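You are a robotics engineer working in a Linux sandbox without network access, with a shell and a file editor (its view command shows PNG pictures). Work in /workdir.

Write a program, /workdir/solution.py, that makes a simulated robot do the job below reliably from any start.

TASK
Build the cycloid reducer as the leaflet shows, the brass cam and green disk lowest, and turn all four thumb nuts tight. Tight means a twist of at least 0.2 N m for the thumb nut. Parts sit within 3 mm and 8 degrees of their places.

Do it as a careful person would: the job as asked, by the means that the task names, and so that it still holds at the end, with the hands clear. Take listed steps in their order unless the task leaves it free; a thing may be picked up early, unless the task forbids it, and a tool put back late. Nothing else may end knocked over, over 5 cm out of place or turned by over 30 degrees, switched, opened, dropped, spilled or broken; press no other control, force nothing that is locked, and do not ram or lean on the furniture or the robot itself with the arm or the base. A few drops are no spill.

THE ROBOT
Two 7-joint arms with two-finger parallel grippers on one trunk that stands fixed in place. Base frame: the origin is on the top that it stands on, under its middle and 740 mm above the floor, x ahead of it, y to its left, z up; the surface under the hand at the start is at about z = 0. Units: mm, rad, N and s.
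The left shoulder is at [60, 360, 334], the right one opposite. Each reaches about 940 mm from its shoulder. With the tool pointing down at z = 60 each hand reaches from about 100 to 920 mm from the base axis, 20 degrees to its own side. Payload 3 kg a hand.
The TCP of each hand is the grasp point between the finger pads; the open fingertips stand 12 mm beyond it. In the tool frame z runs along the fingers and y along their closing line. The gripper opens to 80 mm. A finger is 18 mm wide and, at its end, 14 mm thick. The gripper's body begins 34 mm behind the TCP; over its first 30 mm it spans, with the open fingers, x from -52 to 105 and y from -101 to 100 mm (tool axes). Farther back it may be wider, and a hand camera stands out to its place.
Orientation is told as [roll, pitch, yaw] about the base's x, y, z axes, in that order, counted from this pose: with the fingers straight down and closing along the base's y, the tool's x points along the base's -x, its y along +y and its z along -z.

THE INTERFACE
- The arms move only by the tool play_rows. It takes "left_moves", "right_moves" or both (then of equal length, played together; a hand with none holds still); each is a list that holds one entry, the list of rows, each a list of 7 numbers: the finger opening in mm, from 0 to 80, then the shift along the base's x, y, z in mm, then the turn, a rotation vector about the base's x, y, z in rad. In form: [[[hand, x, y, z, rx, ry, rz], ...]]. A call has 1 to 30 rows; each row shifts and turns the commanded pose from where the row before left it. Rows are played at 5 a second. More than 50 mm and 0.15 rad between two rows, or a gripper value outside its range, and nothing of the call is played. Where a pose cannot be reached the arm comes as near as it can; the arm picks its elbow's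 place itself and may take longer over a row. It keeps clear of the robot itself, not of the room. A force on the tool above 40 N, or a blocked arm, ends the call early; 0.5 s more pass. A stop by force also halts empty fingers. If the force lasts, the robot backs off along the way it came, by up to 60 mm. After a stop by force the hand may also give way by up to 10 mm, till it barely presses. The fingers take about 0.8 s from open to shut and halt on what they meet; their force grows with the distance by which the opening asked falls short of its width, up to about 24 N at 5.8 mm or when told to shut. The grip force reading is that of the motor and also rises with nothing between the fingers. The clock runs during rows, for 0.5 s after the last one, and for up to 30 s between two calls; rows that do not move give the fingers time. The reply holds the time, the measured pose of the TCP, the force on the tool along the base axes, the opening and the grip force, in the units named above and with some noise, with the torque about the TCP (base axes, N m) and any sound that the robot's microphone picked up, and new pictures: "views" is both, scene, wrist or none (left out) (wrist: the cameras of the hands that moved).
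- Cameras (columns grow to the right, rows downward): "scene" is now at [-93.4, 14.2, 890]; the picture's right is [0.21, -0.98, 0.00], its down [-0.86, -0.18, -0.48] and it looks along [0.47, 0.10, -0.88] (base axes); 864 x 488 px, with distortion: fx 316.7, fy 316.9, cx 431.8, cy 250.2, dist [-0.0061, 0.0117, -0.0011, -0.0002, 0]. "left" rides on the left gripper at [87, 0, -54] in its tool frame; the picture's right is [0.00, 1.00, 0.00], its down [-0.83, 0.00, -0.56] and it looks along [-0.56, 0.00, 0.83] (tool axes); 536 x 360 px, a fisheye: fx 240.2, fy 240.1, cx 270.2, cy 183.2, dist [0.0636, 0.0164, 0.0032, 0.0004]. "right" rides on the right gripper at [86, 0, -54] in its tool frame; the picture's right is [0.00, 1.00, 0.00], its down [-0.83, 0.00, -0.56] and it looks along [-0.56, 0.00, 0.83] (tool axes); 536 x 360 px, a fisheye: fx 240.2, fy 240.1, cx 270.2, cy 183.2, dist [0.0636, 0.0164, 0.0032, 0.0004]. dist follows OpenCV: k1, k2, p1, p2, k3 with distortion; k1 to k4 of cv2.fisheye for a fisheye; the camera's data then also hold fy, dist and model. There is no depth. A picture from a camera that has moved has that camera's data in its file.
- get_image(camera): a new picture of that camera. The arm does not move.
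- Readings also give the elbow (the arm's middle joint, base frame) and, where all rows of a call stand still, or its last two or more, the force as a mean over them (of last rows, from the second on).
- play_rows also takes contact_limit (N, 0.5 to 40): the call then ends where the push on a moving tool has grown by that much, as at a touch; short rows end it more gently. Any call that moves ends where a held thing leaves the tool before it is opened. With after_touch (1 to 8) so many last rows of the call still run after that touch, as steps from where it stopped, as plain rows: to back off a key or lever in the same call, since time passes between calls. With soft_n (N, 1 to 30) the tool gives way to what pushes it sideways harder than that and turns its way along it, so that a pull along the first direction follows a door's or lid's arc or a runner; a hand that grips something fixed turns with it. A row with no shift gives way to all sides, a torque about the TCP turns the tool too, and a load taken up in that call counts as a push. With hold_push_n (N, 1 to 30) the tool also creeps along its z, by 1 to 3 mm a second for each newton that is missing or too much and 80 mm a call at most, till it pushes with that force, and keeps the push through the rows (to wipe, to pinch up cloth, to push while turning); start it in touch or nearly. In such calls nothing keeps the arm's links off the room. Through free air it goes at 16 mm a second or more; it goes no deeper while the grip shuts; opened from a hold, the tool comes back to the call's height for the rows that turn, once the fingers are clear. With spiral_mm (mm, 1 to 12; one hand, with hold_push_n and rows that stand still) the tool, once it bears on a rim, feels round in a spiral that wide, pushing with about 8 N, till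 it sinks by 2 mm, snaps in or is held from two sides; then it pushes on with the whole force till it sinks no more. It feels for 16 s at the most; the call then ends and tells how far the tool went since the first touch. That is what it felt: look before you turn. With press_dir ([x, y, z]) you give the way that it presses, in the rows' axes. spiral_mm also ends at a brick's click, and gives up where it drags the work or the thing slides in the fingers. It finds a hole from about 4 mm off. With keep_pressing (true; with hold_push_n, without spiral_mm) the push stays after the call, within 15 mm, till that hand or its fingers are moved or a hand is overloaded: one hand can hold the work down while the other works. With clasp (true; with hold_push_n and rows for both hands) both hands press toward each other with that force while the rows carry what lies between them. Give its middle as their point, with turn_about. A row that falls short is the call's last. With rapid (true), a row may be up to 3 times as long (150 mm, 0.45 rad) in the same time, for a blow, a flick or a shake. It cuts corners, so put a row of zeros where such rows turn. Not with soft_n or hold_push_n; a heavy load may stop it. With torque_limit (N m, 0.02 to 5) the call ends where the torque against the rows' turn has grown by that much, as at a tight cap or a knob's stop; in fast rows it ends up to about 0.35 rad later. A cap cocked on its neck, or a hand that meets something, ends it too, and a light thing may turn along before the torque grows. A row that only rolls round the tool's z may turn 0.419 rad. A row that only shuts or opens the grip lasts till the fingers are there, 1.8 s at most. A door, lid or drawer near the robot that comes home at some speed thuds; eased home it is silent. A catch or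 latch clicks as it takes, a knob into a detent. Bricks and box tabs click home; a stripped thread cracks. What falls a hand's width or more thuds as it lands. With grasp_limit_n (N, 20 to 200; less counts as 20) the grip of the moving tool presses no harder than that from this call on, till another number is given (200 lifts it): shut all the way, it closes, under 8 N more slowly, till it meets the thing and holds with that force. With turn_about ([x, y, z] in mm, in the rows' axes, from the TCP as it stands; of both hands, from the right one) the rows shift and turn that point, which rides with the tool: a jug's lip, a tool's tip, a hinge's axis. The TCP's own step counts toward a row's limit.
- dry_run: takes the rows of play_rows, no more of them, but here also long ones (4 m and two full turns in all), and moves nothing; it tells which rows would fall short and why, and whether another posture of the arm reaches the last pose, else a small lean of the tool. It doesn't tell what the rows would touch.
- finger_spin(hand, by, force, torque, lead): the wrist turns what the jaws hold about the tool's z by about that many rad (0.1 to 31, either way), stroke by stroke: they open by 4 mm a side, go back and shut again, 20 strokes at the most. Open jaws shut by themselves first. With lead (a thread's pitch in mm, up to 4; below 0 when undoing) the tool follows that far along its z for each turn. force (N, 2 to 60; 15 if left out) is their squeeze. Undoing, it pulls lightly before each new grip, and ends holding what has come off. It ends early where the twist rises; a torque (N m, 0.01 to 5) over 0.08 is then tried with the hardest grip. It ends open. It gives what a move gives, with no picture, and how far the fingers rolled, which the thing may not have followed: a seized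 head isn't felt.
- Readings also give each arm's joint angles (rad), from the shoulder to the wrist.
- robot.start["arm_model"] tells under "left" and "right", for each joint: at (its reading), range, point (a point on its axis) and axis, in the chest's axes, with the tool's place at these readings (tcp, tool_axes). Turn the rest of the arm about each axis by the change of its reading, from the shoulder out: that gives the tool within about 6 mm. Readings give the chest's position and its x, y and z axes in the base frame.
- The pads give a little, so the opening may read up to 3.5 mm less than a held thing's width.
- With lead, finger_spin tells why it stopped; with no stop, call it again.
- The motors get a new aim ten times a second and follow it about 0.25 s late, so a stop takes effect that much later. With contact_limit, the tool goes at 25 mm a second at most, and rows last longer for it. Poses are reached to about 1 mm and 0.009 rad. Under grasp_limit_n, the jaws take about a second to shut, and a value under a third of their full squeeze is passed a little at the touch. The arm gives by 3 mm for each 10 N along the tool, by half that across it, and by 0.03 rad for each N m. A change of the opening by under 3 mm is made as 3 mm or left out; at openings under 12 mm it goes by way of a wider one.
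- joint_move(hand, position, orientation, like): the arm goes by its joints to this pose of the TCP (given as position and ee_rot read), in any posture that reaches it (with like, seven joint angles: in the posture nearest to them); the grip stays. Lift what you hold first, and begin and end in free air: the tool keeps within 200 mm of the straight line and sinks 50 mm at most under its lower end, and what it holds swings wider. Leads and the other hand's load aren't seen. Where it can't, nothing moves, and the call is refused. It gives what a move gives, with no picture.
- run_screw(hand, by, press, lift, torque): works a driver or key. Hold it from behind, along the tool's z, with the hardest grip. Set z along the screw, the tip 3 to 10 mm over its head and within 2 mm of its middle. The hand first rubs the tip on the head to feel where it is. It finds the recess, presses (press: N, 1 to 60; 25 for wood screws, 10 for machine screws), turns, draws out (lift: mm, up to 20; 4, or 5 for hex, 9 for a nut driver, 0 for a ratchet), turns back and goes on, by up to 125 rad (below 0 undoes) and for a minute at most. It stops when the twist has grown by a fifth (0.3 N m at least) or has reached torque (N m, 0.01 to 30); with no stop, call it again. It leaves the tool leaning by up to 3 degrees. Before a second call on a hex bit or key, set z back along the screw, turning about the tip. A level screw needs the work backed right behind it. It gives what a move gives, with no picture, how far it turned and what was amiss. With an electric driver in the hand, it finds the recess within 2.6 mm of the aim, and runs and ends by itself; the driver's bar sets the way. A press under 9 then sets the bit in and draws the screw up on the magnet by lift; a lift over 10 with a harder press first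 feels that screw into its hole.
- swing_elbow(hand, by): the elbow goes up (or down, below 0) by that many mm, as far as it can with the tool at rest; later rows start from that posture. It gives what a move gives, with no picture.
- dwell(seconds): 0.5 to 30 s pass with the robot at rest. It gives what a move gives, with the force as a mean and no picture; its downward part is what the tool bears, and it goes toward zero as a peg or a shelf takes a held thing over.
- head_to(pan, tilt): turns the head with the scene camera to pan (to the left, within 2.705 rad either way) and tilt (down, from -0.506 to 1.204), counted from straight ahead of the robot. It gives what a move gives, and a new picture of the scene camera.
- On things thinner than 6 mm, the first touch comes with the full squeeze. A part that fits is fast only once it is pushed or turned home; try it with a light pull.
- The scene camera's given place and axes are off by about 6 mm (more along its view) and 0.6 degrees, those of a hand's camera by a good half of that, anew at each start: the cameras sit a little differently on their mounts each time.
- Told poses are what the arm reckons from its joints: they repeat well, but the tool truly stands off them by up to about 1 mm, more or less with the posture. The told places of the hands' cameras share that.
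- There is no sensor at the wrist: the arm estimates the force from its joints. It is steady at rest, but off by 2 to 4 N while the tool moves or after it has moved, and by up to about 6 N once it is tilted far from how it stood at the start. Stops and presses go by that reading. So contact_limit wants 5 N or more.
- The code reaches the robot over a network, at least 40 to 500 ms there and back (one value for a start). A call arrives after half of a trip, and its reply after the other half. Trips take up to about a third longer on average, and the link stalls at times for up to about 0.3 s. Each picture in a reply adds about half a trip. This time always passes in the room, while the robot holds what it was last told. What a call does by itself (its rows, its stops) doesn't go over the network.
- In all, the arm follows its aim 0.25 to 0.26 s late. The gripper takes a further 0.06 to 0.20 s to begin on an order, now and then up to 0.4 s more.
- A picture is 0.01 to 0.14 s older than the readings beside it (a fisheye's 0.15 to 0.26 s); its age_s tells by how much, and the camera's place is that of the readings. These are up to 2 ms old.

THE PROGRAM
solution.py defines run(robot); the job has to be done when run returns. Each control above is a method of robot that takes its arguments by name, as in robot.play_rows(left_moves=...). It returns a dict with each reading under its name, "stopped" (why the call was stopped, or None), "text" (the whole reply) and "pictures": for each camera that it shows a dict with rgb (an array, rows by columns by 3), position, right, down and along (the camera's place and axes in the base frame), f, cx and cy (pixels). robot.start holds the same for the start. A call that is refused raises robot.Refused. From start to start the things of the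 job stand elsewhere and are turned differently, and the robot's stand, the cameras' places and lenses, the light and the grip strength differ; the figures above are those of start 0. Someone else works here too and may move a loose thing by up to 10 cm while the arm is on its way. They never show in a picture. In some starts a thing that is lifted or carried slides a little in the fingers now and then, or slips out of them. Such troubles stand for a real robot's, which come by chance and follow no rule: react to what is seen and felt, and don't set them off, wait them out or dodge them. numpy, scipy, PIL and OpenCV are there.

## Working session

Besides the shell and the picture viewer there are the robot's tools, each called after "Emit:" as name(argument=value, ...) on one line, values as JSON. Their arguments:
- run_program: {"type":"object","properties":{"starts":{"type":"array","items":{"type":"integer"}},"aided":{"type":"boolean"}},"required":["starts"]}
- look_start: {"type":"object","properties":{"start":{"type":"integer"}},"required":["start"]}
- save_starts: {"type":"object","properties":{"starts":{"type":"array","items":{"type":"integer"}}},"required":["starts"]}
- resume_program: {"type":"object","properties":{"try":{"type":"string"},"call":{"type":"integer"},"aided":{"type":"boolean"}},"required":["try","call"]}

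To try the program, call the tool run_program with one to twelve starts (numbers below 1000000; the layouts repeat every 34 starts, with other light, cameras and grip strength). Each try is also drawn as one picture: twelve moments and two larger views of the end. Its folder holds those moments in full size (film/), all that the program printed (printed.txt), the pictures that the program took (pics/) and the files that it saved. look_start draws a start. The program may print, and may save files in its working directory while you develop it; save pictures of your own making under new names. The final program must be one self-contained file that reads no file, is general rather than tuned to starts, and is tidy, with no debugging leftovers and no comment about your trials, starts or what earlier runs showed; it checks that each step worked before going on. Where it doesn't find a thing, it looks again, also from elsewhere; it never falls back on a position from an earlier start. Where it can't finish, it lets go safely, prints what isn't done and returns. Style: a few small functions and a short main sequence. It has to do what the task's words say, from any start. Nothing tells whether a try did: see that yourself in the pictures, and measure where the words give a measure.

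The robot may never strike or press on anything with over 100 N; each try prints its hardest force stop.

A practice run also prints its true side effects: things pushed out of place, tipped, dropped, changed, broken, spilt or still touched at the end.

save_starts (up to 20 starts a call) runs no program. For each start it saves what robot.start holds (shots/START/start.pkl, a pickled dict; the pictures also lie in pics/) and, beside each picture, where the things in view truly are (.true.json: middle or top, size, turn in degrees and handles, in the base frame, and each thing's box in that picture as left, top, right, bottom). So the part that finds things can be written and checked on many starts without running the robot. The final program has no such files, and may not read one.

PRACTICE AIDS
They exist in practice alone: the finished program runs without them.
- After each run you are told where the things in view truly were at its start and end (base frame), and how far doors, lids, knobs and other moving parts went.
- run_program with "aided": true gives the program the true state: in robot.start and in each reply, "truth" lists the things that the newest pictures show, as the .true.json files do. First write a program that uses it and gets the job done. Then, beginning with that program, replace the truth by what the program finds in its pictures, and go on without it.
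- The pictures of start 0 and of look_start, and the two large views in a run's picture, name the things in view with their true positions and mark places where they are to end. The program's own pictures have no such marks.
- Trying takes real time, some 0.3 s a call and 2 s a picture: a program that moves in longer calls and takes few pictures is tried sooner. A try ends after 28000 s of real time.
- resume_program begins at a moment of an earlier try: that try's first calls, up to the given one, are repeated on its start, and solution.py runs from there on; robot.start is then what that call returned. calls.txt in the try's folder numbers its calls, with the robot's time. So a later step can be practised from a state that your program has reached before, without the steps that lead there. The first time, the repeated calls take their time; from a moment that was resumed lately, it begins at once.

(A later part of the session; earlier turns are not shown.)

```bash
cd /workdir; cat dev/p3_hand.py dev/p4_plan.py
```

```text
# ---------------------------------------------------------------- moving

def rows_along(poses, width, pace=40.0, turn=0.14):
    """Rows that lead through the poses, each at most pace mm and turn rad long."""
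    rows = []
    for A, B in zip(poses, poses[1:]):
        step = step_between(A, B)
        count = int(max(1, np.ceil(norm(step[:3]) / pace), np.ceil(norm(step[3:]) / turn)))
        rows += [[float(width), *(step / count).tolist()]] * count
    return rows


class Hand:
    """One arm with its gripper and camera."""

    def __init__(self, robot, side):
        self.robot, self.side, self.reading, self.aim = robot, side, robot.start, 80.0
        model = robot.start["arm_model"][side]
        tool = pose(*np.add(model["tcp"], robot.start["chest position"]))
        tool[:3, :3] = np.transpose(model["tool_axes"])
        self.told_mount = inv(tool) @ camera_pose(robot.start["pictures"][side])
        self.mount, self.goal = self.told_mount.copy(), self.tool
        self.shoulder = np.array(model["point"][0][:2])
        self.easy_twist = -np.mean(model["range"][6]) * round(np.dot(model["axis"][6], tool[:3, 2]))

    @property
    def tool(self):
        return pose(*self.read("position"), *self.read("ee_rot")[::-1]) @ DOWN

    @property
    def width(self):
        return self.read("gripper_width")

    def read(self, name):
        return self.reading[f"{self.side}_{name}"]

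    def play(self, rows, **options):
        """Plays the rows; tells why they were stopped, if they were."""
        for first in range(0, len(rows), 30):
            self.reading = self.robot.play_rows(**{f"{self.side}_moves": [rows[first:first + 30]]}, **options)
            if self.reading["stopped"]:
                return self.reading["stopped"]
        return None

    def rest(self, count):
        return [[float(self.aim), 0, 0, 0, 0, 0, 0]] * count

    def move(self, *poses, pace=40.0, rest=1, **options):
        """Moves through the poses and keeps track of the commanded pose; tells why it was stopped, if it was."""
        start = self.goal
        stopped = self.play(rows_along([start, *poses], self.aim, pace) + self.rest(rest), **options)
        if stopped and "row's line" in stopped:
            start = [start, *poses][-2]
            line = step_between(start, poses[-1])[:3]
            self.goal = pose(*(line * (line @ step_between(poses[-1], self.tool)[:3]) / (line @ line))) @ poses[-1]
        elif stopped or norm(step_between(poses[-1], self.tool)[:3]) > 8:
            self.goal = self.tool
        else:
            self.goal = poses[-1]
        return stopped

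    def grip(self, width):
        self.aim = float(np.clip(width, 0, 80))
        self.play(self.rest(4))

    def look(self):
        self.play(self.rest(2), views="wrist")
        return View(self.reading["pictures"][self.side], self)


def viewpoint(hand, target, distance, yaw, pitch=0.0):
    """The tool pose from which the hand's camera looks at the target point."""
    turned = pose(yaw=yaw, pitch=pitch) @ DOWN
    return pose(*(target - apply(turned @ hand.mount, np.array([0, 0, distance])))) @ turned


FREE = (5, 5, 5, 0.03, 0.03, 0.05)


def calibrate(hand, views, base):
    """Finds how the camera truly sits on the hand from its pads and views of the base; gives the base's pose."""
    shifts = [pose(*shift) for shift in grid(*[np.linspace(-10, 10, 17)] * 3)]
    support = sum(edge_support(v, *pad_edges(v.width), v.tool @ shifts, 1.5) for v in views[:2])
    hand.mount = inv(shifts[int(np.argmax(support))]) @ hand.mount
    sightings = []
    for view in views:
        base = best_pose(SHAPES["base"], nearby(base, 12, 2, 0.09, 0.03), [view], blur=2)
        found, match = fit(SHAPES["base"], base, [view], FREE, reaches=(7, 6, 5, 4, 3, 2, 1.5, 1.5))
        if match > 0.6:
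            sightings.append((view.tool, inv(view.pose) @ found))
    if len(sightings) < 2:
        raise Failed("the base is not seen clearly")
    for reach in (5, 3, 2, 2):
        terms = [edge_terms(v, *pad_edges(v.width), v.tool, reach) for v in views]
        stiffness = np.mean([t[0] for t in terms], 0) + 0.01 * np.eye(6)
        by_pads = np.linalg.solve(stiffness, np.mean([t[1] for t in terms], 0))

        def errors(x):
            mount, level = inv(motion(x[:6])) @ hand.mount, base @ pose(*x[6:])
            steps = [step_of(inv(level) @ tool @ mount @ seen) for tool, seen in sightings]
            return np.r_[np.ravel(steps / np.array([0.4, 0.4, 0.4, 0.0015, 0.0015, 0.001])),
                         np.linalg.cholesky(stiffness).T @ (x[:6] - by_pads)]

        x = least_squares(errors, np.zeros(10), loss="soft_l1", x_scale="jac").x
        hand.mount, base = inv(motion(x[:6])) @ hand.mount, base @ pose(*x[6:])
    print('  he',step_of(inv(hand.told_mount)@hand.mount)*(1,1,1,100,100,100),hand.mount[:3,3].round(2),step_of(base)*(1,1,1,1000,1000,1000),np.abs(errors(0*x)).max(),np.mean([t[2] for t in terms]))
    return base


# ---------------------------------------------------------------- keeping clear

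BASE_ROOM = Shape(110, pi, (slab(63, 85), 0, 6), (slab(69.3, 69.3, 12), 0, 70), *SHAPES["base"].layers)


def robot_points(hands):
    """Points on the mast and on the feet of the arms."""
    mast = Shape(95, 0, (disc(46), 0, 46), (slab(81, 26, 5, -9), 0, 102), (slab(45, 30, 5, -15), 0, 400))
    foot = Shape(160, 0, (slab(95, 98, 20, -60), 0, 20), (disc(75), 0, 400))
    return np.vstack([mast.surface] + [foot.surface + (*hand.shoulder, 0) for hand in hands])


def clearance(tool, width, points, load=None):
    """The least distance of the hand, with the box of its load, from the points and (but for the fingers) the table."""
    boxes = hand_boxes(width) if load is None else np.vstack([hand_boxes(width), [load]])
    lowest = (boxes[4:] * tool[2, :3]).min(1).sum(1).min() + tool[2, 3]
    local = apply(inv(tool), points[norm(points - tool[:3, 3], axis=1) < 320])
    local = local[(abs(local[:, :2]) < 135).all(1)][:, None]
    beyond = np.maximum(boxes[:, 0] - local, local - boxes[:, 1])
    return (norm(np.maximum(beyond, 0), axis=2) + np.minimum(beyond.max(2), 0)).min(initial=min(lowest, 20))


def polar(hand, tool):
    """A tool pose as radius, bearing and height about the arm's foot, the wrist's twist and the lean."""
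    x, y = tool[:2, 3] - hand.shoulder
    facing = pose(yaw=-np.arctan2(y, x)) @ tool @ DOWN
    axis = np.cross((0, 0, 1), facing[:3, 2])
    lean = axis / np.sinc(np.arccos(min(facing[2, 2], 1)) / pi)
    twist = wrap(yaw_of(inv(motion(np.r_[0, 0, 0, lean])) @ facing) - hand.easy_twist)
    return np.r_[np.hypot(x, y), np.arctan2(y, x), tool[2, 3], twist, lean[:2]]


def from_polar(hand, radius, bearing, z, twist, lean_x=0.0, lean_y=0.0):
    return (pose(*hand.shoulder, yaw=bearing) @ motion(np.array([radius, 0, z, lean_x, lean_y, 0]))
            @ pose(yaw=twist + hand.easy_twist) @ DOWN)


def arm_line(hand, tool):
    """Points along the arm from the top of the hand to the elbow, and how far the wrist is from the shoulder."""
    shoulder, top = np.r_[hand.shoulder, 334], apply(tool, np.array([0, 0, -207]))
    inward = np.r_[hand.shoulder - top[:2], 0]
    wrist = top + 88 * unit(inward - (inward @ tool[:3, 2]) * tool[:3, 2])
    stretch, ahead = norm(wrist - shoulder), unit(wrist - shoulder)
    along = np.clip((327 ** 2 - 393 ** 2 + stretch ** 2) / (2 * stretch), -327, 327)
    elbow = shoulder + along * ahead + np.sqrt(327 ** 2 - along ** 2) * unit((0, 0, 1) - ahead[2] * ahead)
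    return np.vstack([top, np.linspace(wrist, elbow, 6)]), stretch


def strain(hand, tool, width, points):
    """How awkward a pose is for the hand: infinite where it has no room or the arm can't take it."""
    (arm, stretch), twist = arm_line(hand, tool), abs(polar(hand, tool)[3])
    if not 235 < stretch < 705 or twist > 2.6:
        return np.inf
    room = min(clearance(tool, width, points), cdist(arm, points[points[:, 2] > 50]).min() - 70)
    return max(0, 7 - room) + max(0, 300 - stretch, stretch - 620) / 20 + twist / 2 if room > 1.0 else np.inf


def route(hand, start, goal, points, load=None):
    """Poses that lead up, round the arm's foot as low as the points allow, and down to the goal."""
    ends = polar(hand, start), polar(hand, goal)
    for height in (150, 190, 240, 300, 360):
        tops = [np.r_[max(p[0], 335 - 260 * sin(max(p[5], 0))), p[1], max(p[2], height), p[3:]] for p in ends]
        count = int(np.max(abs(tops[1] - tops[0]) / (45, 45 / max(p[0] for p in ends), 45, 0.13, 0.13, 0.13))) + 2
        way = [from_polar(hand, *p) for p in np.linspace(*tops, count)]
        if all(clearance(T, 80, points, load) > 12 for T in way[1:-1]):
            break
    return way + [goal]


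def reachable(hand, poses):
    """Asks the robot whether the arm could follow these poses."""
    poses = [hand.goal, *poses[::-1][::1 + len(poses) // 28][::-1]]
    rows = [[hand.aim, *step_between(A, B).tolist()] for A, B in zip(poses, poses[1:])]
    return "fall short" not in hand.robot.dry_run(**{f"{hand.side}_moves": [rows]})["text"]


# ---------------------------------------------------------------- choosing a grasp

Grip = namedtuple("Grip", "sites depth width opening")  # sites: where the jaws close, in the part's frame


def round_grip(kind, depth, width):
    period = SHAPES[kind].period
    return Grip([pose(yaw=yaw) for yaw in np.arange(0, period or 0.1, 0.2)], depth, width, width + 13)


def wall_grip(lobe):
    """One finger in a disk's bore, the other on a lobe of its rim."""
    return Grip([pose(yaw=lobe) @ pose(30.6, yaw=yaw) for yaw in (pi / 2, -pi / 2)], 4, 36.8, 46)


GRIPS = {
    "roller": round_grip("roller", 14, 18), "lying roller": Grip([pose(3), pose(3, yaw=pi)], 16.5, 18, 31),
    "brass cam": round_grip("brass cam", 6.5, 30), "steel cam": round_grip("steel cam", 6.5, 30),
    "green disk": wall_grip(LOBE / 2), "yellow disk": wall_grip(0),
    "flange": round_grip("flange", 18, 40), "bearing": round_grip("bearing", 9, 52),
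    "cover": Grip([pose(51), pose(51, yaw=pi)], 6.5, 17, 26), "nut": round_grip("nut", 9.5, 26),
}


def hold(kind, site, pitch):
    """The part's pose in the tool frame when the hand takes it at the site, leaning by pitch about its closing line."""
    turned, depth = pose(pitch=pitch) @ DOWN, GRIPS[kind].depth
    pad = apply(turned, grid(np.linspace(-9, 9, 19), [0], np.linspace(-5, 12, 18)))
    lowest = pad[:, 2].min()
    middle = pad[pad[:, 2] < lowest + depth, 0].mean()
    return inv(site @ pose(-middle, 0, SHAPES[kind].height - depth - lowest) @ turned)
```

```bash
cd /workdir; cat dev/off.py dev/t_det.py; echo ------; cat dev/x4.py; echo ------; cat dev/x5.py; echo -----; cat dev/x7.py
```

```text
# offline helpers: exec the library, rebuild Views from saved runs
import pickle,sys,glob,json,time
exec(''.join(open(f).read() for f in sorted(glob.glob('/workdir/dev/p[0-9]_*.py'))))
np.set_printoptions(precision=2,suppress=True,linewidth=170)
def loadpic(p):
    c=json.load(open(p.replace('.png','.json'))); c['rgb']=cv2.imread(p)[:,:,::-1].copy(); return c
class FakeRobot:
    def __init__(s,n): s.start=pickle.load(open(f'/workdir/shots/{n}/start.pkl','rb'))
def mkview(p,h,w=80):
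    h.reading=dict(h.reading); h.reading[h.side+'_gripper_width']=w; return View(loadpic(p),h)
def overlay(v,items,k=3,box=None,gain=1.3,others=()):
    im=cv2.resize(np.clip(v.rgb*gain,0,255).astype('uint8'),None,fx=k,fy=k,interpolation=cv2.INTER_CUBIC)
    for shape,T in items:
        P,_=v.edges(shape,T,others)
        for u in v.project(apply(T,P)): cv2.circle(im,tuple(np.round((u+.5)*k-.5).astype(int)),0 if k<4 else 1,(255,0,255),-1)
    if box: im=im[box[1]*k:box[3]*k,box[0]*k:box[2]*k]
    return np.ascontiguousarray(im[:,:,::-1])
def state(run):
    return eval([l for f in glob.glob(f'/workdir/runs/{run}*/**/*.txt',recursive=True) for l in open(f) if l.startswith('STATE')][-1][6:])
def strength(v,shape,T,others=()):
    P,t=v.edges(shape,T,others)
    uv,n=v.normals(P,t,T)
    c=norm(sample(v.tones,(uv+.6*n)[None])-sample(v.tones,(uv-.6*n)[None]),axis=-1)[0]
    return np.sqrt(c).mean()
def tune(make,x0,steps,cases,rounds=4):
    # cases: (view,T,spread,others); coordinate search on shape parameters, refitting poses
    x=np.array(x0,float); steps=np.array(steps,float); Ts=[c[1] for c in cases]
    f=lambda x:np.mean([strength(c[0],sh,T,c[3]) for sh in [make(*map(float,x))] for c,T in zip(cases,Ts)])
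    for r in range(rounds):
        Ts=[fit(make(*map(float,x)),T,[c[0]],c[2],c[3],reaches=(2,1.5,1.5))[0] for c,T in zip(cases,Ts)]
        for i in range(len(x)):
            ds=np.linspace(-2,2,7)*steps[i]; vals=[f(x+np.eye(len(x))[i]*d) for d in ds]
            x[i]+=ds[np.argmax(vals)]
        steps*=.6; print(x,round(max(vals),3))
    return x,Ts
def zoom(v,shape,T,half,k,others=(),dots=True,gain=1.3):
    u=v.project(apply(T,np.array([0,0,shape.height/2]))).astype(int); u=np.clip(u,half,np.array(v.rgb.shape[1::-1])-half)
    return overlay(v,[(shape,T)] if dots else [],k,(u[0]-half,u[1]-half,u[0]+half,u[1]+half),gain,others)
def load_run(n,run='030'):
    d=glob.glob(f'/workdir/runs/{run}_start{n}')[0]; S=eval(open(d+'/state.txt').read()[6:]); r=FakeRobot(n%34)
    hands=[Hand(r,'left'),Hand(r,'right')]; views=[]
    for h,m,b in zip(hands,S['mount'],S['base']):
        h.mount,h.base=np.array(m),np.array(b)
        views.append([mkview(f,h) for f in sorted(glob.glob(f'{d}/pics/*_{h.side}.png')) if '/000_' not in f])
    return hands,views
def truths(n):
    out=[]
    for f in sorted(glob.glob(f'/workdir/shots/{n}/pics/*.true.json')):
        for t in json.load(open(f))['things']:
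            if not any(t['centre']==o['centre'] for o in out): out.append(t)
    return out
L12=[1,18,2,3,6,7,10,13,14,20,24,33]
from off import *
NEEDED={"leaflet":1,"rack":1,"cover":1,"green disk":1,"yellow disk":1,"flange":1,"bearing":1,"brass cam":1,"steel cam":1,"nut":4,"roller":8}
for n in map(int,sys.argv[1:]):
    hands,(a,b)=load_run(n); views=a[:10]+b[:10]; t=time.time(); tr=truths(n)
    known=[Thing('mast',pose())]+[Thing('arm',pose(*h.shoulder)) for h in hands]
    c=Chart(a[:6]+b[:6],known,3); r=c.likely(BASE,(0,360,0,.35,0,999),BASE.turns(.04)); print(n,'base',[(round(float(s),2),(inv(hands[0].base)@T)[:2,3]) for s,T in r[:2]],'edges',c.table_edges(),time.time()-t)
    known.append(Thing('base',hands[0].base)); c=Chart(views,known,3); fine=None
    for part,count in NEEDED.items():
        if part=='cover': c=Chart(views,list(known),1.5)
        cands=[]
        for kind in [k for k in SHAPES if k.endswith(part)]:
            sh=SHAPES[kind]; yaws=np.arange(-.4,.4,.015) if part=='leaflet' else sh.turns(2*c.cell/sh.radius)
            for s,T in c.likely(sh,PAINTS[kind],yaws)[:count+3]:
                for k in known:
                    if k.kind in('rack','base') and k.gap(T,k.shape.layers[0])<0: T=raised(T,k.shape.layers[0].top)
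                th=Thing(kind,T); vs=best_views(views,th,known)
                th.pose,q=fit(sh,T,vs,level(sh),known,(3,2,1.5,1.5)); cands.append((s*q,s,q,th,len(vs)))
        out=[]; got=0
        for m,s,q,th,nv in sorted(cands,key=lambda t:-t[0]):
            if any(k.kind in NEEDED and k.kind not in('rack','leaflet') and k.gap(th.pose)<th.shape.radius/2 for k in known):
                continue
            p=th.pose[:2,3]; d=min(tr,key=lambda t:norm(p-t['centre'][:2])); e=norm(p-d['centre'][:2])
            out.append(('' if got<count else '| ')+f"{th.kind[:1] if part=='roller' else ''}{s:.2f}*{q:.2f}:"+(f"{d['name'].split()[-1][:1]}{e:.1f}" if e<6 else str(p.astype(int).tolist()).replace(' ','')))
            if got<count: known.append(th)
            got+=1
            if got>count: break
        print('   ',part,' '.join(out),np.degrees(yaw_of(known[-1].pose)).round(1) if part in('leaflet','rack','brass cam','steel cam') else '',[t['yaw'] for t in tr if t['name']==part] if 'cam' in part else '')
    print('   ',round(time.time()-t),'s')
    pickle.dump([(k.kind,k.pose) for k in known],open(f'/tmp/known{n}.pkl','wb'))
------

np.set_printoptions(precision=2,suppress=True,linewidth=170)
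S6=(1,1,1,57.3,57.3,57.3)
def st(h,msg=''):
    print('   ',msg,'pos',h.read('position'),'rot',h.read('ee_rot'),'F',h.read('contact_force'),'w',h.width,(h.reading['stopped'] or '')[18:90])
def P(x,y,yaw=0): return pose(x,y,0,np.radians(yaw))
TRUTH=[('roller',474,-75,0),('roller',381,250,0),('roller',483,-258,0),('roller',174,-188,0),('roller',186,186,0),('roller',138,151,0),('roller',202,67,0),('roller',514,67,0),
('brass cam',202,590,43),('green disk',354,548,-170),('steel cam',478,193,58),('yellow disk',247,388,-9),('flange',418,49,168),('bearing',91,-165,-36),('cover',419,356,-168),('nut',262,-329,-37),('nut',190,-259,0),('nut',49,62,0),('nut',404,-70,0)]
class W: pass
def setup(robot):
    W.hands=[Hand(robot,'left'),Hand(robot,'right')]
    W.loose=[(k,P(x,y,a)) for k,x,y,a in TRUTH]; W.built=[]
    u,v=grid(np.linspace(0,1,60),np.linspace(0,1,40)).T
    W.fixed=np.vstack([np.c_[533+22*u+162*v,268-418*u,257*v],robot_points(W.hands),apply(pose(310,150),BASE_ROOM.surface)])
    return W.hands
def points(skip=None):
    return np.vstack([W.fixed]+[apply(T,SHAPES[k].surface) for k,T in W.loose if T is not skip]+[apply(pose(310,150)@T,SHAPES[k].surface) for k,T in W.built])
def travel(h,T,load=None):
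    r=h.move(*route(h,h.goal,T,points(),load),pace=49); e=step_between(T,h.tool)
    if r or norm(e[:3])>3: print('TRAVEL',e,r,h.reading['text'][-500:])
    else: h.goal=pose(*(0.25*e[:3]))@h.goal
def park(h):
    T=pose(540,h.shoulder[1],430)@DOWN
    if apart(T,h.goal)>5: travel(h,T)
def use(h):
    for o in W.hands:
        if o is not h: park(o)
def calib():
    for h,yaws in zip(W.hands,((0,-.8,-1.6,-2.4),(0,.8,1.6,2.4))):
        use(h); views=[]
        for yaw,pitch in zip(yaws,(.15,0,.1,0)):
            travel(h,viewpoint(h,np.array([310,150,85.]),165,yaw,pitch)); views.append(h.look())
        h.base=calibrate(h,views,pose(313,147,0,0.02))
def dump():
    open('state.txt','w').write('STATE '+repr(dict(base=[h.base.tolist() for h in W.hands],mount=[h.mount.tolist() for h in W.hands],loose=[(k,T.tolist()) for k,T in W.loose],built=[(k,T.tolist()) for k,T in W.built])))
def plans(kind,T,goals,pitches,release):
    pts=points(T); g=GRIPS[kind]; out=[]
    for h in W.hands:
        for site in g.sites:
            for pitch in pitches:
                held=hold(kind,site,pitch)
                picks=[(strain(h,E@inv(held),g.opening,pts),E) for E in SHAPES[kind].equivalents(T)]
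                picks=[p for p in picks if p[0]<np.inf]
                if not picks: continue
                c,goal=min(((strain(h,h.base@Q@inv(held),release,pts),Q) for Q in goals),key=lambda t:t[0])
                if c<np.inf: out+=[(a+c+6*abs(pitch),h,E,held,goal,pitch) for a,E in picks]
    return sorted(out,key=lambda t:t[0])
def choose(kind,T,goals,pitches,release):
    for n,(c,h,E,held,goal,pitch) in enumerate(plans(kind,T,goals,pitches,release)):
        G=E@inv(held); use(h)
        if reachable(h,route(h,h.goal,raised(G,110),points())+[G]):
            print(kind,h.side,step_of(T)*S6,'plan',n,'cost',round(c,1),'pitch',pitch); return h,E,held,goal
    print(kind,'NO PLAN'); return None
def pick(h,kind,T,held):
    sh=SHAPES[kind]; g=GRIPS[kind]; h.aim=g.opening; T0=T
    LEVEL=(5,5,.05,.001,.001,.1 if sh.period and kind!='flange' else .001)
    travel(h,raised(T@inv(held),110)); v1=h.look()
    T=best_pose(sh,nearby(T,4,1,0.15 if sh.period and kind!='flange' else 0,0.05),[v1]); T,q=fit(sh,T,[v1],LEVEL)
    h.move(raised(T@inv(held),40)); v2=h.look()
    T,q=fit(sh,T,[v1,v2],LEVEL); q2=fit(sh,T,[v2],np.full(6,1e-4),reaches=(2,))[1]; print('    found',round(q,2),round(q2,2),step_of(inv(T0)@T)*S6)
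    if q2<.4: raise Failed('moved')
    h.move(T@inv(held),pace=12,contact_limit=10); st(h,'down')
    v3=h.look()
    T3,q=fit(sh,T,[v1,v2,v3],LEVEL); print('    3 views',round(q,2),step_of(inv(T)@T3)*S6)
    got=inv(h.tool)@T3
    h.grip(0); st(h,'shut')
    h.move(raised(h.goal,30),pace=12); st(h,'lifted'); v=h.look()
    T4,q=fit(sh,v.tool@got,[v],(1,1,.5,.02,.02,.03)); print('    in hand',round(q,2),'vs plan',step_of(inv(v.tool@held)@T4)*S6,'vs seen',step_of(inv(v.tool@got)@T4)*S6)
    h.move(raised(h.goal,80))
    W.loose=[(k,X) for k,X in W.loose if apart(X,T0)>1]
    return inv(v.tool)@T4
def load_box(kind,held):
    p=apply(held,SHAPES[kind].surface); return np.array([p.min(0),p.max(0)])
def things(h): return [(SHAPES[k],h.base@p) for k,p in W.built]
def hover(h,kind,held,goal,height):
    sh=SHAPES[kind]
    travel(h,raised(h.base@goal,height+12)@inv(held),load_box(kind,held)); v=h.look()
    T,q=fit(sh,v.tool@held,[v],(1,1,.5,.02,.02,.03)); print('    in hand',round(q,2),step_of(inv(v.tool@held)@T)*S6)
    B,q=fit(SHAPES['base'],h.base,[v],(2,2,2,.002,.002,.01),[(sh,T)]+things(h)); print('    base',round(q,2),step_of(inv(h.base)@B)*S6)
    held=inv(v.tool)@T
    h.move(raised(B@goal,height)@inv(held),pace=6); print('    err',step_between(raised(B@goal,height),h.tool@held)*S6)
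    return B,held
def spiral(h,held,goal,push=10,width=2):
    t=h.reading['t']; c=h.tool
    r=h.play(h.rest(2),hold_push_n=push,spiral_mm=width,press_dir=[0,0,-1]); h.goal=h.tool; st(h,'spiral'); print('    short',step_between(goal,h.tool@held)*S6,'moved',step_between(c,h.tool)[:3],round(h.reading['t']-t,1),'s')
def leave(h,kind,width,B,goal):
    h.grip(width); st(h,'open'); h.move(raised(h.goal,45),pace=15); v=h.look()
    T,q=fit(SHAPES[kind],B@goal,[v],(1,1,2,.02,.02,.05),things(h)+[(SHAPES['base'],B)]); print('    SEATED',round(q,2),step_of(inv(B@goal)@T)*S6)
    W.built.append((kind,goal)); return v
def rollers():
    pins=list(range(8))
    for k,T in [p for p in W.loose if p[0]=='roller']:
        goals=[pose(yaw=k*pi/4)@pose(56,0,78,j*pi/4) for k in pins for j in range(8)]
        h,E,held,goal=choose('roller',T,goals,(0,.25,-.25,.5,-.45),25)
        pins.remove(round(np.arctan2(goal[1,3],goal[0,3])/(pi/4))%8)
        held=pick(h,'roller',E,held); B,held=hover(h,'roller',held,goal,25); spiral(h,held,B@goal); leave(h,'roller',25,B,goal)
------
def restore(robot):
    W.hands=[]
    for i,side in enumerate(('left','right')):
        h=Hand.__new__(Hand); h.robot,h.side,h.reading=robot,side,robot.start
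        h.told_mount,h.mount,h.shoulder,h.easy_twist,h.base=np.array(S['told'][i]),np.array(S['mount'][i]),np.array(S['shoulder'][i]),S['easy'][i],np.array(S['base'][i])
        h.goal=h.tool; h.aim=max(0,min(80,h.width)); W.hands.append(h)
    W.loose=[(k,np.array(T)) for k,T in S['loose']]; W.built=[(k,np.array(T)) for k,T in S['built']]
    u,v=grid(np.linspace(0,1,60),np.linspace(0,1,40)).T
    W.fixed=np.vstack([np.c_[533+22*u+162*v,268-418*u,257*v],robot_points(W.hands),apply(pose(310,150),BASE_ROOM.surface)])
    return W.hands
def truth(h,name):
    for t in h.reading.get('truth',[]):
        if name in t['name']: print('    TRUTH',t['name'],t['centre'],t['yaw'],t['tilt'],t.get('foot_top_z'))
def first(kind): return [T for k,T in W.loose if k==kind][0]
def seat(kind,psi):
    phi=psi+pi
    return {'brass cam':pose(0,0,78,phi)@pose(3),'steel cam':pose(0,0,87,psi)@pose(3),
      'green disk':pose(3*cos(phi),3*sin(phi),78,-phi/7),'yellow disk':pose(3*cos(psi),3*sin(psi),87,-phi/7),
      'flange':pose(0,0,80,-phi/7),'bearing':pose(0,0,102),'cover':pose(0,0,102.8)}[kind]
def lower(h,held,goal,push=10,wide=2):
    r=h.move(goal@inv(held),pace=4,contact_limit=8); st(h,'lowered'); short=step_between(goal,h.tool@held); print('    short',short*S6)
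    if short[2]>2.5: h.look(); spiral(h,held,goal,push,wide)
def mount(kind,psi,above,release,lift=0,push=10,wide=2,goal=None):
    goals=SHAPES[kind].equivalents(raised(seat(kind,psi) if goal is None else goal,lift))
    h,E,held,goal=choose(kind,first(kind),goals,(0,) if 'disk' in kind or kind in ('nut','cover') else (0,.25,-.25,.5,.7),release); goal=raised(goal,-lift)
    held=pick(h,kind,E,held); B,held=hover(h,kind,held,goal,above); h.look(); lower(h,held,raised(B@goal,lift),push,wide); h.look(); leave(h,kind,release,B,goal); truth(h,kind.split()[-1])
    return h
def nut(k,T):
    goals=[pose(yaw=pi/4+k*pi/2)@pose(80.6,0,110.8,j*pi/8) for j in range(16)]
    h,E,held,goal=choose('nut',T,goals,(0,),36)
    held=pick(h,'nut',E,held); B,held=hover(h,'nut',held,goal,17); h.look()
    h.move(raised(B@goal,6)@inv(held),pace=4,contact_limit=8); st(h,'lowered'); print('    short',step_between(B@goal,h.tool@held)*S6); h.look()
    for i in range(6):
        t=h.reading['t']
        h.reading=h.robot.finger_spin(hand=h.side,by=31,force=15,torque=0.3,lead=1.0); h.goal=h.tool; h.aim=h.width
        print('    spin',round(h.reading['t']-t,1),h.reading['text'].split('left_position')[0][:500],h.reading['text'].split('head pan')[-1][20:400],[k for k in h.reading if not k.startswith(('left','right'))]); st(h,'spun'); print('    short',step_between(B@goal,h.tool@held)*S6)
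        h.look(); truth(h,'nut')
        if (h.tool@held)[2,3]<112: break
    leave(h,'nut',40,B,goal); truth(h,'nut')
    return h
-----

np.set_printoptions(precision=2,suppress=True,linewidth=170)
S6=(1,1,1,57.3,57.3,57.3)
def top_view(view, xs, ys, z):
    uv=view.project(grid(xs,ys,[z])).reshape(len(xs),len(ys),2)
    return sample(view.tones,uv)
def field(im,blur):
    dx,dy=(cv2.Sobel(im,cv2.CV_32F,*d,scale=.125) for d in ((0,1),(1,0)))
    t=cv2.GaussianBlur(np.dstack([(dx*dx-dy*dy).sum(2),(2*dx*dy).sum(2),(dx*dx+dy*dy).sum(2)]),(0,0),blur)
    return t[...,:2]/(t[...,2:]+.15)
def kernel(fig,radius,yaw,cell):
    xy,n,_=outline(fig,radius); R=pose(yaw=yaw)[:2,:2]; xy=xy@R.T; n=n@R.T
    h=int(radius/cell)+2; K=np.zeros((2*h+1,2*h+1,2),np.float32); ij=np.round(xy/cell).astype(int)+h
    np.add.at(K,(ij[:,0],ij[:,1]),np.c_[n[:,0]**2-n[:,1]**2,2*n[:,0]*n[:,1]]/len(xy)); return K
def go(h,T,pts):
    r=h.move(*route(h,h.goal,T,pts),pace=49); e=step_between(T,h.tool)
    if r or norm(e[:3])>3: print('TRAVEL',h.side,T[:3,3],e,r)
def vp(h,target,distance,twist,lean):
    turned=from_polar(h,0,np.arctan2(*(target[:2]-h.shoulder)[::-1]),0,twist,0,lean); turned[:3,3]=0
    return pose(*(target - apply(turned @ h.mount, np.array([0, 0, distance])))) @ turned
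def park(h,pts): go(h,pose(480,h.shoulder[1],430)@DOWN,pts)
def run(robot):
    hands=[Hand(robot,'left'),Hand(robot,'right')]; pts=robot_points(hands)
    v=View(robot.start['pictures']['scene']); xs,ys=np.arange(150,600,3.),np.arange(-450,450,3.)
    F=field(top_view(v,xs,ys,78),1); K=kernel(SHAPES['base'].layers[0].figure,100,0,3)
    s=sum(cv2.filter2D(F[...,k],-1,K[...,k],borderType=cv2.BORDER_CONSTANT) for k in (0,1))
    i,j=np.unravel_index(s.argmax(),s.shape); B=pose(xs[i],ys[j]); pts=np.vstack([pts,apply(B,BASE_ROOM.surface)])
    for h in hands: park(h,pts)
    out={}
    for h,s in zip(hands,(1,-1)):
        views=[]
        for x,y,yaw,pitch in [(450,400,1.0,.1),(300,400,1.45,.15),(315,360,0,.59),(225,135,-.9,.59),(440,110,0,.4),(440,360,0,.35)]:
            go(h,pose(x,s*y,205,s*yaw,pitch)@DOWN,pts); views.append(h.look())
        B=best_pose(SHAPES['base'],nearby(B,24,3),views[2:],blur=1.5)
        target=B[:3,3]+(0,0,85); bearing=np.arctan2(*(B[:2,3]-h.shoulder)[::-1]); views=[]
        for twist in (-1.8,-.6,.6,1.8):
            T=min((vp(h,target,165,twist,lean) for lean in (0,.2,-.2,.4,.6)),key=lambda T:strain(h,T,80,pts)+3*np.arccos(-T[2,2].clip(-1,1))); print(np.round(strain(h,T,80,pts),1),end=' ')
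            go(h,T,pts); views.append(h.look())
        h.base=calibrate(h,views,B)
        T=min((viewpoint(h,h.base[:3,3]+(0,0,94),140,yaw,.59) for yaw in bearing+np.linspace(-1,1,5)),key=lambda T:strain(h,T,80,pts))
        go(h,T,pts); h.look()
        park(h,pts)
    open('state.txt','w').write('STATE '+repr(dict(base=[h.base.tolist() for h in hands],mount=[h.mount.tolist() for h in hands])))
```

```bash
cd /workdir; cat dev/x8.py dev/x5m.py dev/x6m.py dev/t_fl2.py; nproc; free -g; ls runs | tail -5; ls runs/030 | head; cat shots/0/pics/000_scene.true.json | head -80
```

```text
np.set_printoptions(precision=2,suppress=True,linewidth=170)
S6=(1,1,1,57.3,57.3,57.3)
def top_view(view, xs, ys, z):
    uv=view.project(grid(xs,ys,[z])).reshape(len(xs),len(ys),2)
    return sample(view.tones,uv)
def field(im,blur):
    dx,dy=(cv2.Sobel(im,cv2.CV_32F,*d,scale=.125) for d in ((0,1),(1,0)))
    t=cv2.GaussianBlur(np.dstack([(dx*dx-dy*dy).sum(2),(2*dx*dy).sum(2),(dx*dx+dy*dy).sum(2)]),(0,0),blur)
    return t[...,:2]/(t[...,2:]+.15)
def kernel(fig,radius,yaw,cell):
    xy,n,_=outline(fig,radius); R=pose(yaw=yaw)[:2,:2]; xy=xy@R.T; n=n@R.T
    h=int(radius/cell)+2; K=np.zeros((2*h+1,2*h+1,2),np.float32); ij=np.round(xy/cell).astype(int)+h
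    np.add.at(K,(ij[:,0],ij[:,1]),np.c_[n[:,0]**2-n[:,1]**2,2*n[:,0]*n[:,1]]/len(xy)); return K

def dev(h):
    w=arm_line(h,h.tool)[0][1][:2]-h.shoulder; e=np.array(h.read('elbow'))[:2]-h.shoulder
    return round((w[0]*e[1]-w[1]*e[0])/norm(w))
def go(h,T,pts):
    t=h.reading['t']; way=route(h,h.goal,T,pts); ds=[]
    for i in range(0,len(way),6):
        r=h.move(*way[i:i+6],pace=49); ds.append(dev(h))
    e=step_between(T,h.tool)
    print(h.side[0],polar(h,T),'dev',ds,np.array(h.read('joint angles')),round(norm(e[:3]),1),r or '')
    if abs(dev(h))>25:
        t=h.reading['t']; h.reading=h.robot.swing_elbow(hand=h.side,by=200)
        print('     swing',dev(h),round(h.reading['t']-t,1),step_between(T,h.tool)*S6,h.reading['stopped'],h.reading['text'].split('t:')[0][:150])
def vp(h,target,distance,twist,lean):
    turned=from_polar(h,0,np.arctan2(*(target[:2]-h.shoulder)[::-1]),0,twist,0,lean); turned[:3,3]=0
    return pose(*(target - apply(turned @ h.mount, np.array([0, 0, distance])))) @ turned
def park(h,pts): go(h,pose(480,h.shoulder[1],430)@DOWN,pts)
def run(robot):
    hands=[Hand(robot,'left'),Hand(robot,'right')]; pts=robot_points(hands); B=pose(310,150); pts=np.vstack([pts,apply(B,BASE_ROOM.surface)])
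    for h in hands: park(h,pts)
    for h,s in zip(hands,(1,-1)):
        for x,y,yaw,pitch in [(450,400,1.0,.1),(300,400,1.45,.15),(315,360,0,.59),(225,135,-.9,.59),(440,110,0,.4),(440,360,0,.35)]:
            go(h,pose(x,s*y,205,s*yaw,pitch)@DOWN,pts)
        target=B[:3,3]+(0,0,85)
        for twist in (-1.8,-.6,.6,1.8):
            T=min((vp(h,target,165,twist,lean) for lean in (0,.2,-.2,.4,.6)),key=lambda T:strain(h,T,80,pts)+3*np.arccos(-T[2,2].clip(-1,1)))
            go(h,T,pts)
        park(h,pts)
    h=hands[0]; q=np.array(h.read('joint angles'))
    for pos,rot,like in (([400,100,200],[0,0,-1.],None),([480,360,430],[0,0,0],q.tolist())):
        t=h.reading['t']; h.reading=robot.joint_move(hand='left',position=pos,orientation=rot,**({'like':like} if like else {}))
        print('joint',round(h.reading['t']-t,1),h.read('position'),h.read('ee_rot'),h.read('joint angles'),dev(h),h.reading['text'].split('t:')[0][:300])
def run(robot):
    L,h=restore(robot); sh=SHAPES['nut']; T=h.base@pose(57,57,110)
    robot.head_to(pan=1.6,tilt=-0.3); robot.get_image(camera='left')
    def angle():
        v=h.look(); Q=best_pose(sh,[T@pose(0,0,0,y) for y in np.arange(-.3,.32,.04)],[v],blur=.7)
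        Q,q=fit(sh,Q,[v],(.3,.3,1,.001,.001,.1),reaches=(2,1.5,1.5)); return 'nut %.1f z %.1f'%(np.degrees(yaw_of(Q)),Q[2,3]),[t['yaw'] for t in h.reading['truth'] if 'nut' in t['name'] and t['centre'][2]>50]
    h.move(raised(h.goal,-5.5),pace=4); print(angle())
    for tq in (.08,.12,.16,.2,.25,.3,.4,.5,.7,1.0):
        t=h.reading['t']
        h.reading=robot.finger_spin(hand=h.side,by=12 if tq<.1 else 2,force=24,torque=tq,lead=1.0); h.goal=h.tool; h.aim=h.width
        print(tq,round(h.reading['t']-t),'s z',h.tool[2,3],h.reading['text'].split('fingers rolled')[-1][:300].replace('\n','; '),angle())
    for i in range(2):
        h.grip(0); h.play([[0,0,0,0,0,0,-.3]]*2); print('fast',h.read('moment'),h.reading['stopped']); h.grip(38); h.play([[38,0,0,0,0,0,.3]]*2); print(angle())
    print('end')
def run(robot):
    import re,json
    L,R=setup(robot); W.loose=[]; park(L); park(R); out=[]
    pts=robot_points([])
    for r in (113,125,140):
      for b in (-55,-20,15,50,80):
        x,y=60+r*cos(np.radians(b)),-360+r*sin(np.radians(b))
        for h in (L,R):
          good=[]
          for pitch in (-.55,-.3,.3,.6,.9):
            held=hold('roller',pose(),pitch)
            for yaw in range(-180,180,20):
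                G=pose(x,y,0,np.radians(yaw))@inv(held); p=polar(h,G); st_=arm_line(h,G)[1]
                away=-G[:2,2]@unit(np.array([x-60,y+360]))
                if abs(p[3])>2.8 or not 200<st_<725 or away<-0.05: continue
                way=route(h,h.goal,raised(G,110),pts); poses=[h.goal]+way[::-1][::3][::-1]+[raised(G,60),raised(G,25),G]
                rows=[[h.aim,*step_between(A,B).tolist()] for A,B in zip(poses,poses[1:])]
                t=robot.dry_run(**{f"{h.side}_moves":[rows]})['text']
                out.append((r,b,h.side,pitch,yaw,round(st_),len(rows),t))
                if 'fall short' not in t: good.append((pitch,yaw,round(st_)))
          print(r,b,h.side,good)
    json.dump(out,open('dry.json','w')); print('end')
exec(open('/workdir/dev/off.py').read())
S=state('017'); sh=SHAPES['flange']
h=Hand(FakeRobot(0),'right'); h.mount=np.array(S['mount'][1]); B=np.array(S['base'][1])
V=lambda n,w:mkview(f'runs/021_start0/pics/{n}_right.png',h,w)
T0=pose(417.9,48.8,0,np.radians(168)); sp=(1,1,.1,.001,.001,.0001)
v0=V(312,52.7); held=inv(v0.tool)@T0
cases=[(V(310,52.7),T0,sp,()),(v0,T0,sp,())]+[(v,v.tool@held,(1,1,.5,.02,.02,.0001),()) for v in (V(315,39.8),V(318,39.8),V(320,39.8),V(323,39.8))]
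ys=np.arange(-26,26,2.); tot=0
for v,T,sp,_ in cases:
    T=fit(sh,T,[v],sp)[0]; c=[]; t=time.time()
    for y in ys:
        Q=T@pose(yaw=np.radians(y)); P,tg=v.edges(sh,Q); m=P[:,2]<16
        c.append(edge_support(v,P[m],tg[m],[Q],.8)[0]*m.sum())
    print(np.round(c).astype(int),round(time.time()-t,2)); tot=tot+np.array(c)
print(np.round(tot).astype(int)); print(ys.astype(int))
2
               total        used        free      shared  buff/cache   available
Mem:               3           0           3           0           0           3
Swap:              0           0           0
030_start3
030_start33
030_start6
030_start7
031_start3
{"time_s": 0.0, "things": [{"name": "ring roller", "centre": [474.0, -75.0, 11.0], "size": [18.0, 18.0, 22.0], "yaw": -143.0, "tilt": 0, "foot_top_z": [0.0, 22.0], "box": [489, 236, 495, 244]}, {"name": "ring roller", "centre": [381.0, 250.0, 11.0], "size": [18.0, 18.0, 22.0], "yaw": 65.0, "tilt": 0, "foot_top_z": [0.0, 22.0], "box": [386, 242, 392, 249]}, {"name": "ring roller", "centre": [483.0, -258.0, 11.0], "size": [18.0, 18.0, 22.0], "yaw": 158.0, "tilt": 0, "foot_top_z": [0.0, 22.0], "box": [545, 244, 552, 253]}, {"name": "ring roller", "centre": [174.0, -188.0, 11.0], "size": [18.0, 18.0, 22.0], "yaw": 86.0, "tilt": 0, "foot_top_z": [0.0, 22.0], "box": [515, 333, 523, 341]}, {"name": "ring roller", "centre": [186.0, 186.0, 11.0], "size": [18.0, 18.0, 22.0], "yaw": -83.0, "tilt": 0, "foot_top_z": [0.0, 22.0], "box": [388, 301, 395, 310]}, {"name": "ring roller", "centre": [138.0, 151.0, 11.0], "size": [18.0, 18.0, 22.0], "yaw": 52.0, "tilt": 0, "foot_top_z": [0.0, 22.0], "box": [396, 320, 402, 328]}, {"name": "ring roller", "centre": [202.0, 67.0, 11.0], "size": [18.0, 18.0, 22.0], "yaw": -37.0, "tilt": 0, "foot_top_z": [0.0,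 22.0], "box": [429, 305, 436, 313]}, {"name": "ring roller", "centre": [514.0, 67.0, 11.0], "size": [18.0, 18.0, 22.0], "yaw": 7.0, "tilt": 0, "foot_top_z": [0.0, 22.0], "box": [449, 219, 455, 226]}, {"name": "brass cam", "centre": [202.0, 590.0, 5.0], "size": [30.0, 30.0, 9.0], "yaw": 43.0, "tilt": 0, "foot_top_z": [0.0, 9.0]}, {"name": "lobed disk", "centre": [354.0, 548.0, 4.0], "size": [95.0, 97.0, 9.0], "yaw": -170.0, "tilt": 0, "foot_top_z": [0.0, 9.0], "box": [284, 224, 315, 249]}, {"name": "steel cam", "centre": [478.0, 193.0, 5.0], "size": [30.0, 30.0, 9.0], "yaw": 58.0, "tilt": 0, "foot_top_z": [0.0, 9.0], "box": [409, 221, 418, 230]}, {"name": "lobed disk", "centre": [247.0, 388.0, 4.0], "size": [95.0, 97.0, 9.0], "yaw": -9.0, "tilt": 0, "foot_top_z": [0.0, 9.0], "box": [318, 261, 350, 290]}, {"name": "output flange", "centre": [418.0, 49.0, 25.0], "size": [74.0, 74.0, 50.0], "yaw": 168.0, "tilt": 0, "foot_top_z": [0.0, 50.0], "box": [441, 236, 463, 258]}, {"name": "ball bearing", "centre": [91.0, -165.0, 6.0], "size": [52.0, 52.0, 12.0], "yaw": -36.0, "tilt": 0, "foot_top_z": [0.0, 12.0], "box": [498, 356, 517, 376]}, {"name": "spider cover", "centre": [419.0, 356.0, 4.0], "size": [132.0, 132.0, 8.0], "yaw": -168.0, "tilt": 0, "foot_top_z": [0.0, 8.0], "box": [339, 215, 383, 249]}, {"name": "thumb nut", "centre": [262.0, -329.0, 6.0], "size": [26.0, 26.0, 12.0], "yaw": -37.0, "tilt": 0, "foot_top_z": [0.0, 12.0], "box": [564, 314, 574, 324]}]}ls: cannot access 'runs/030': No such file or directory
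```

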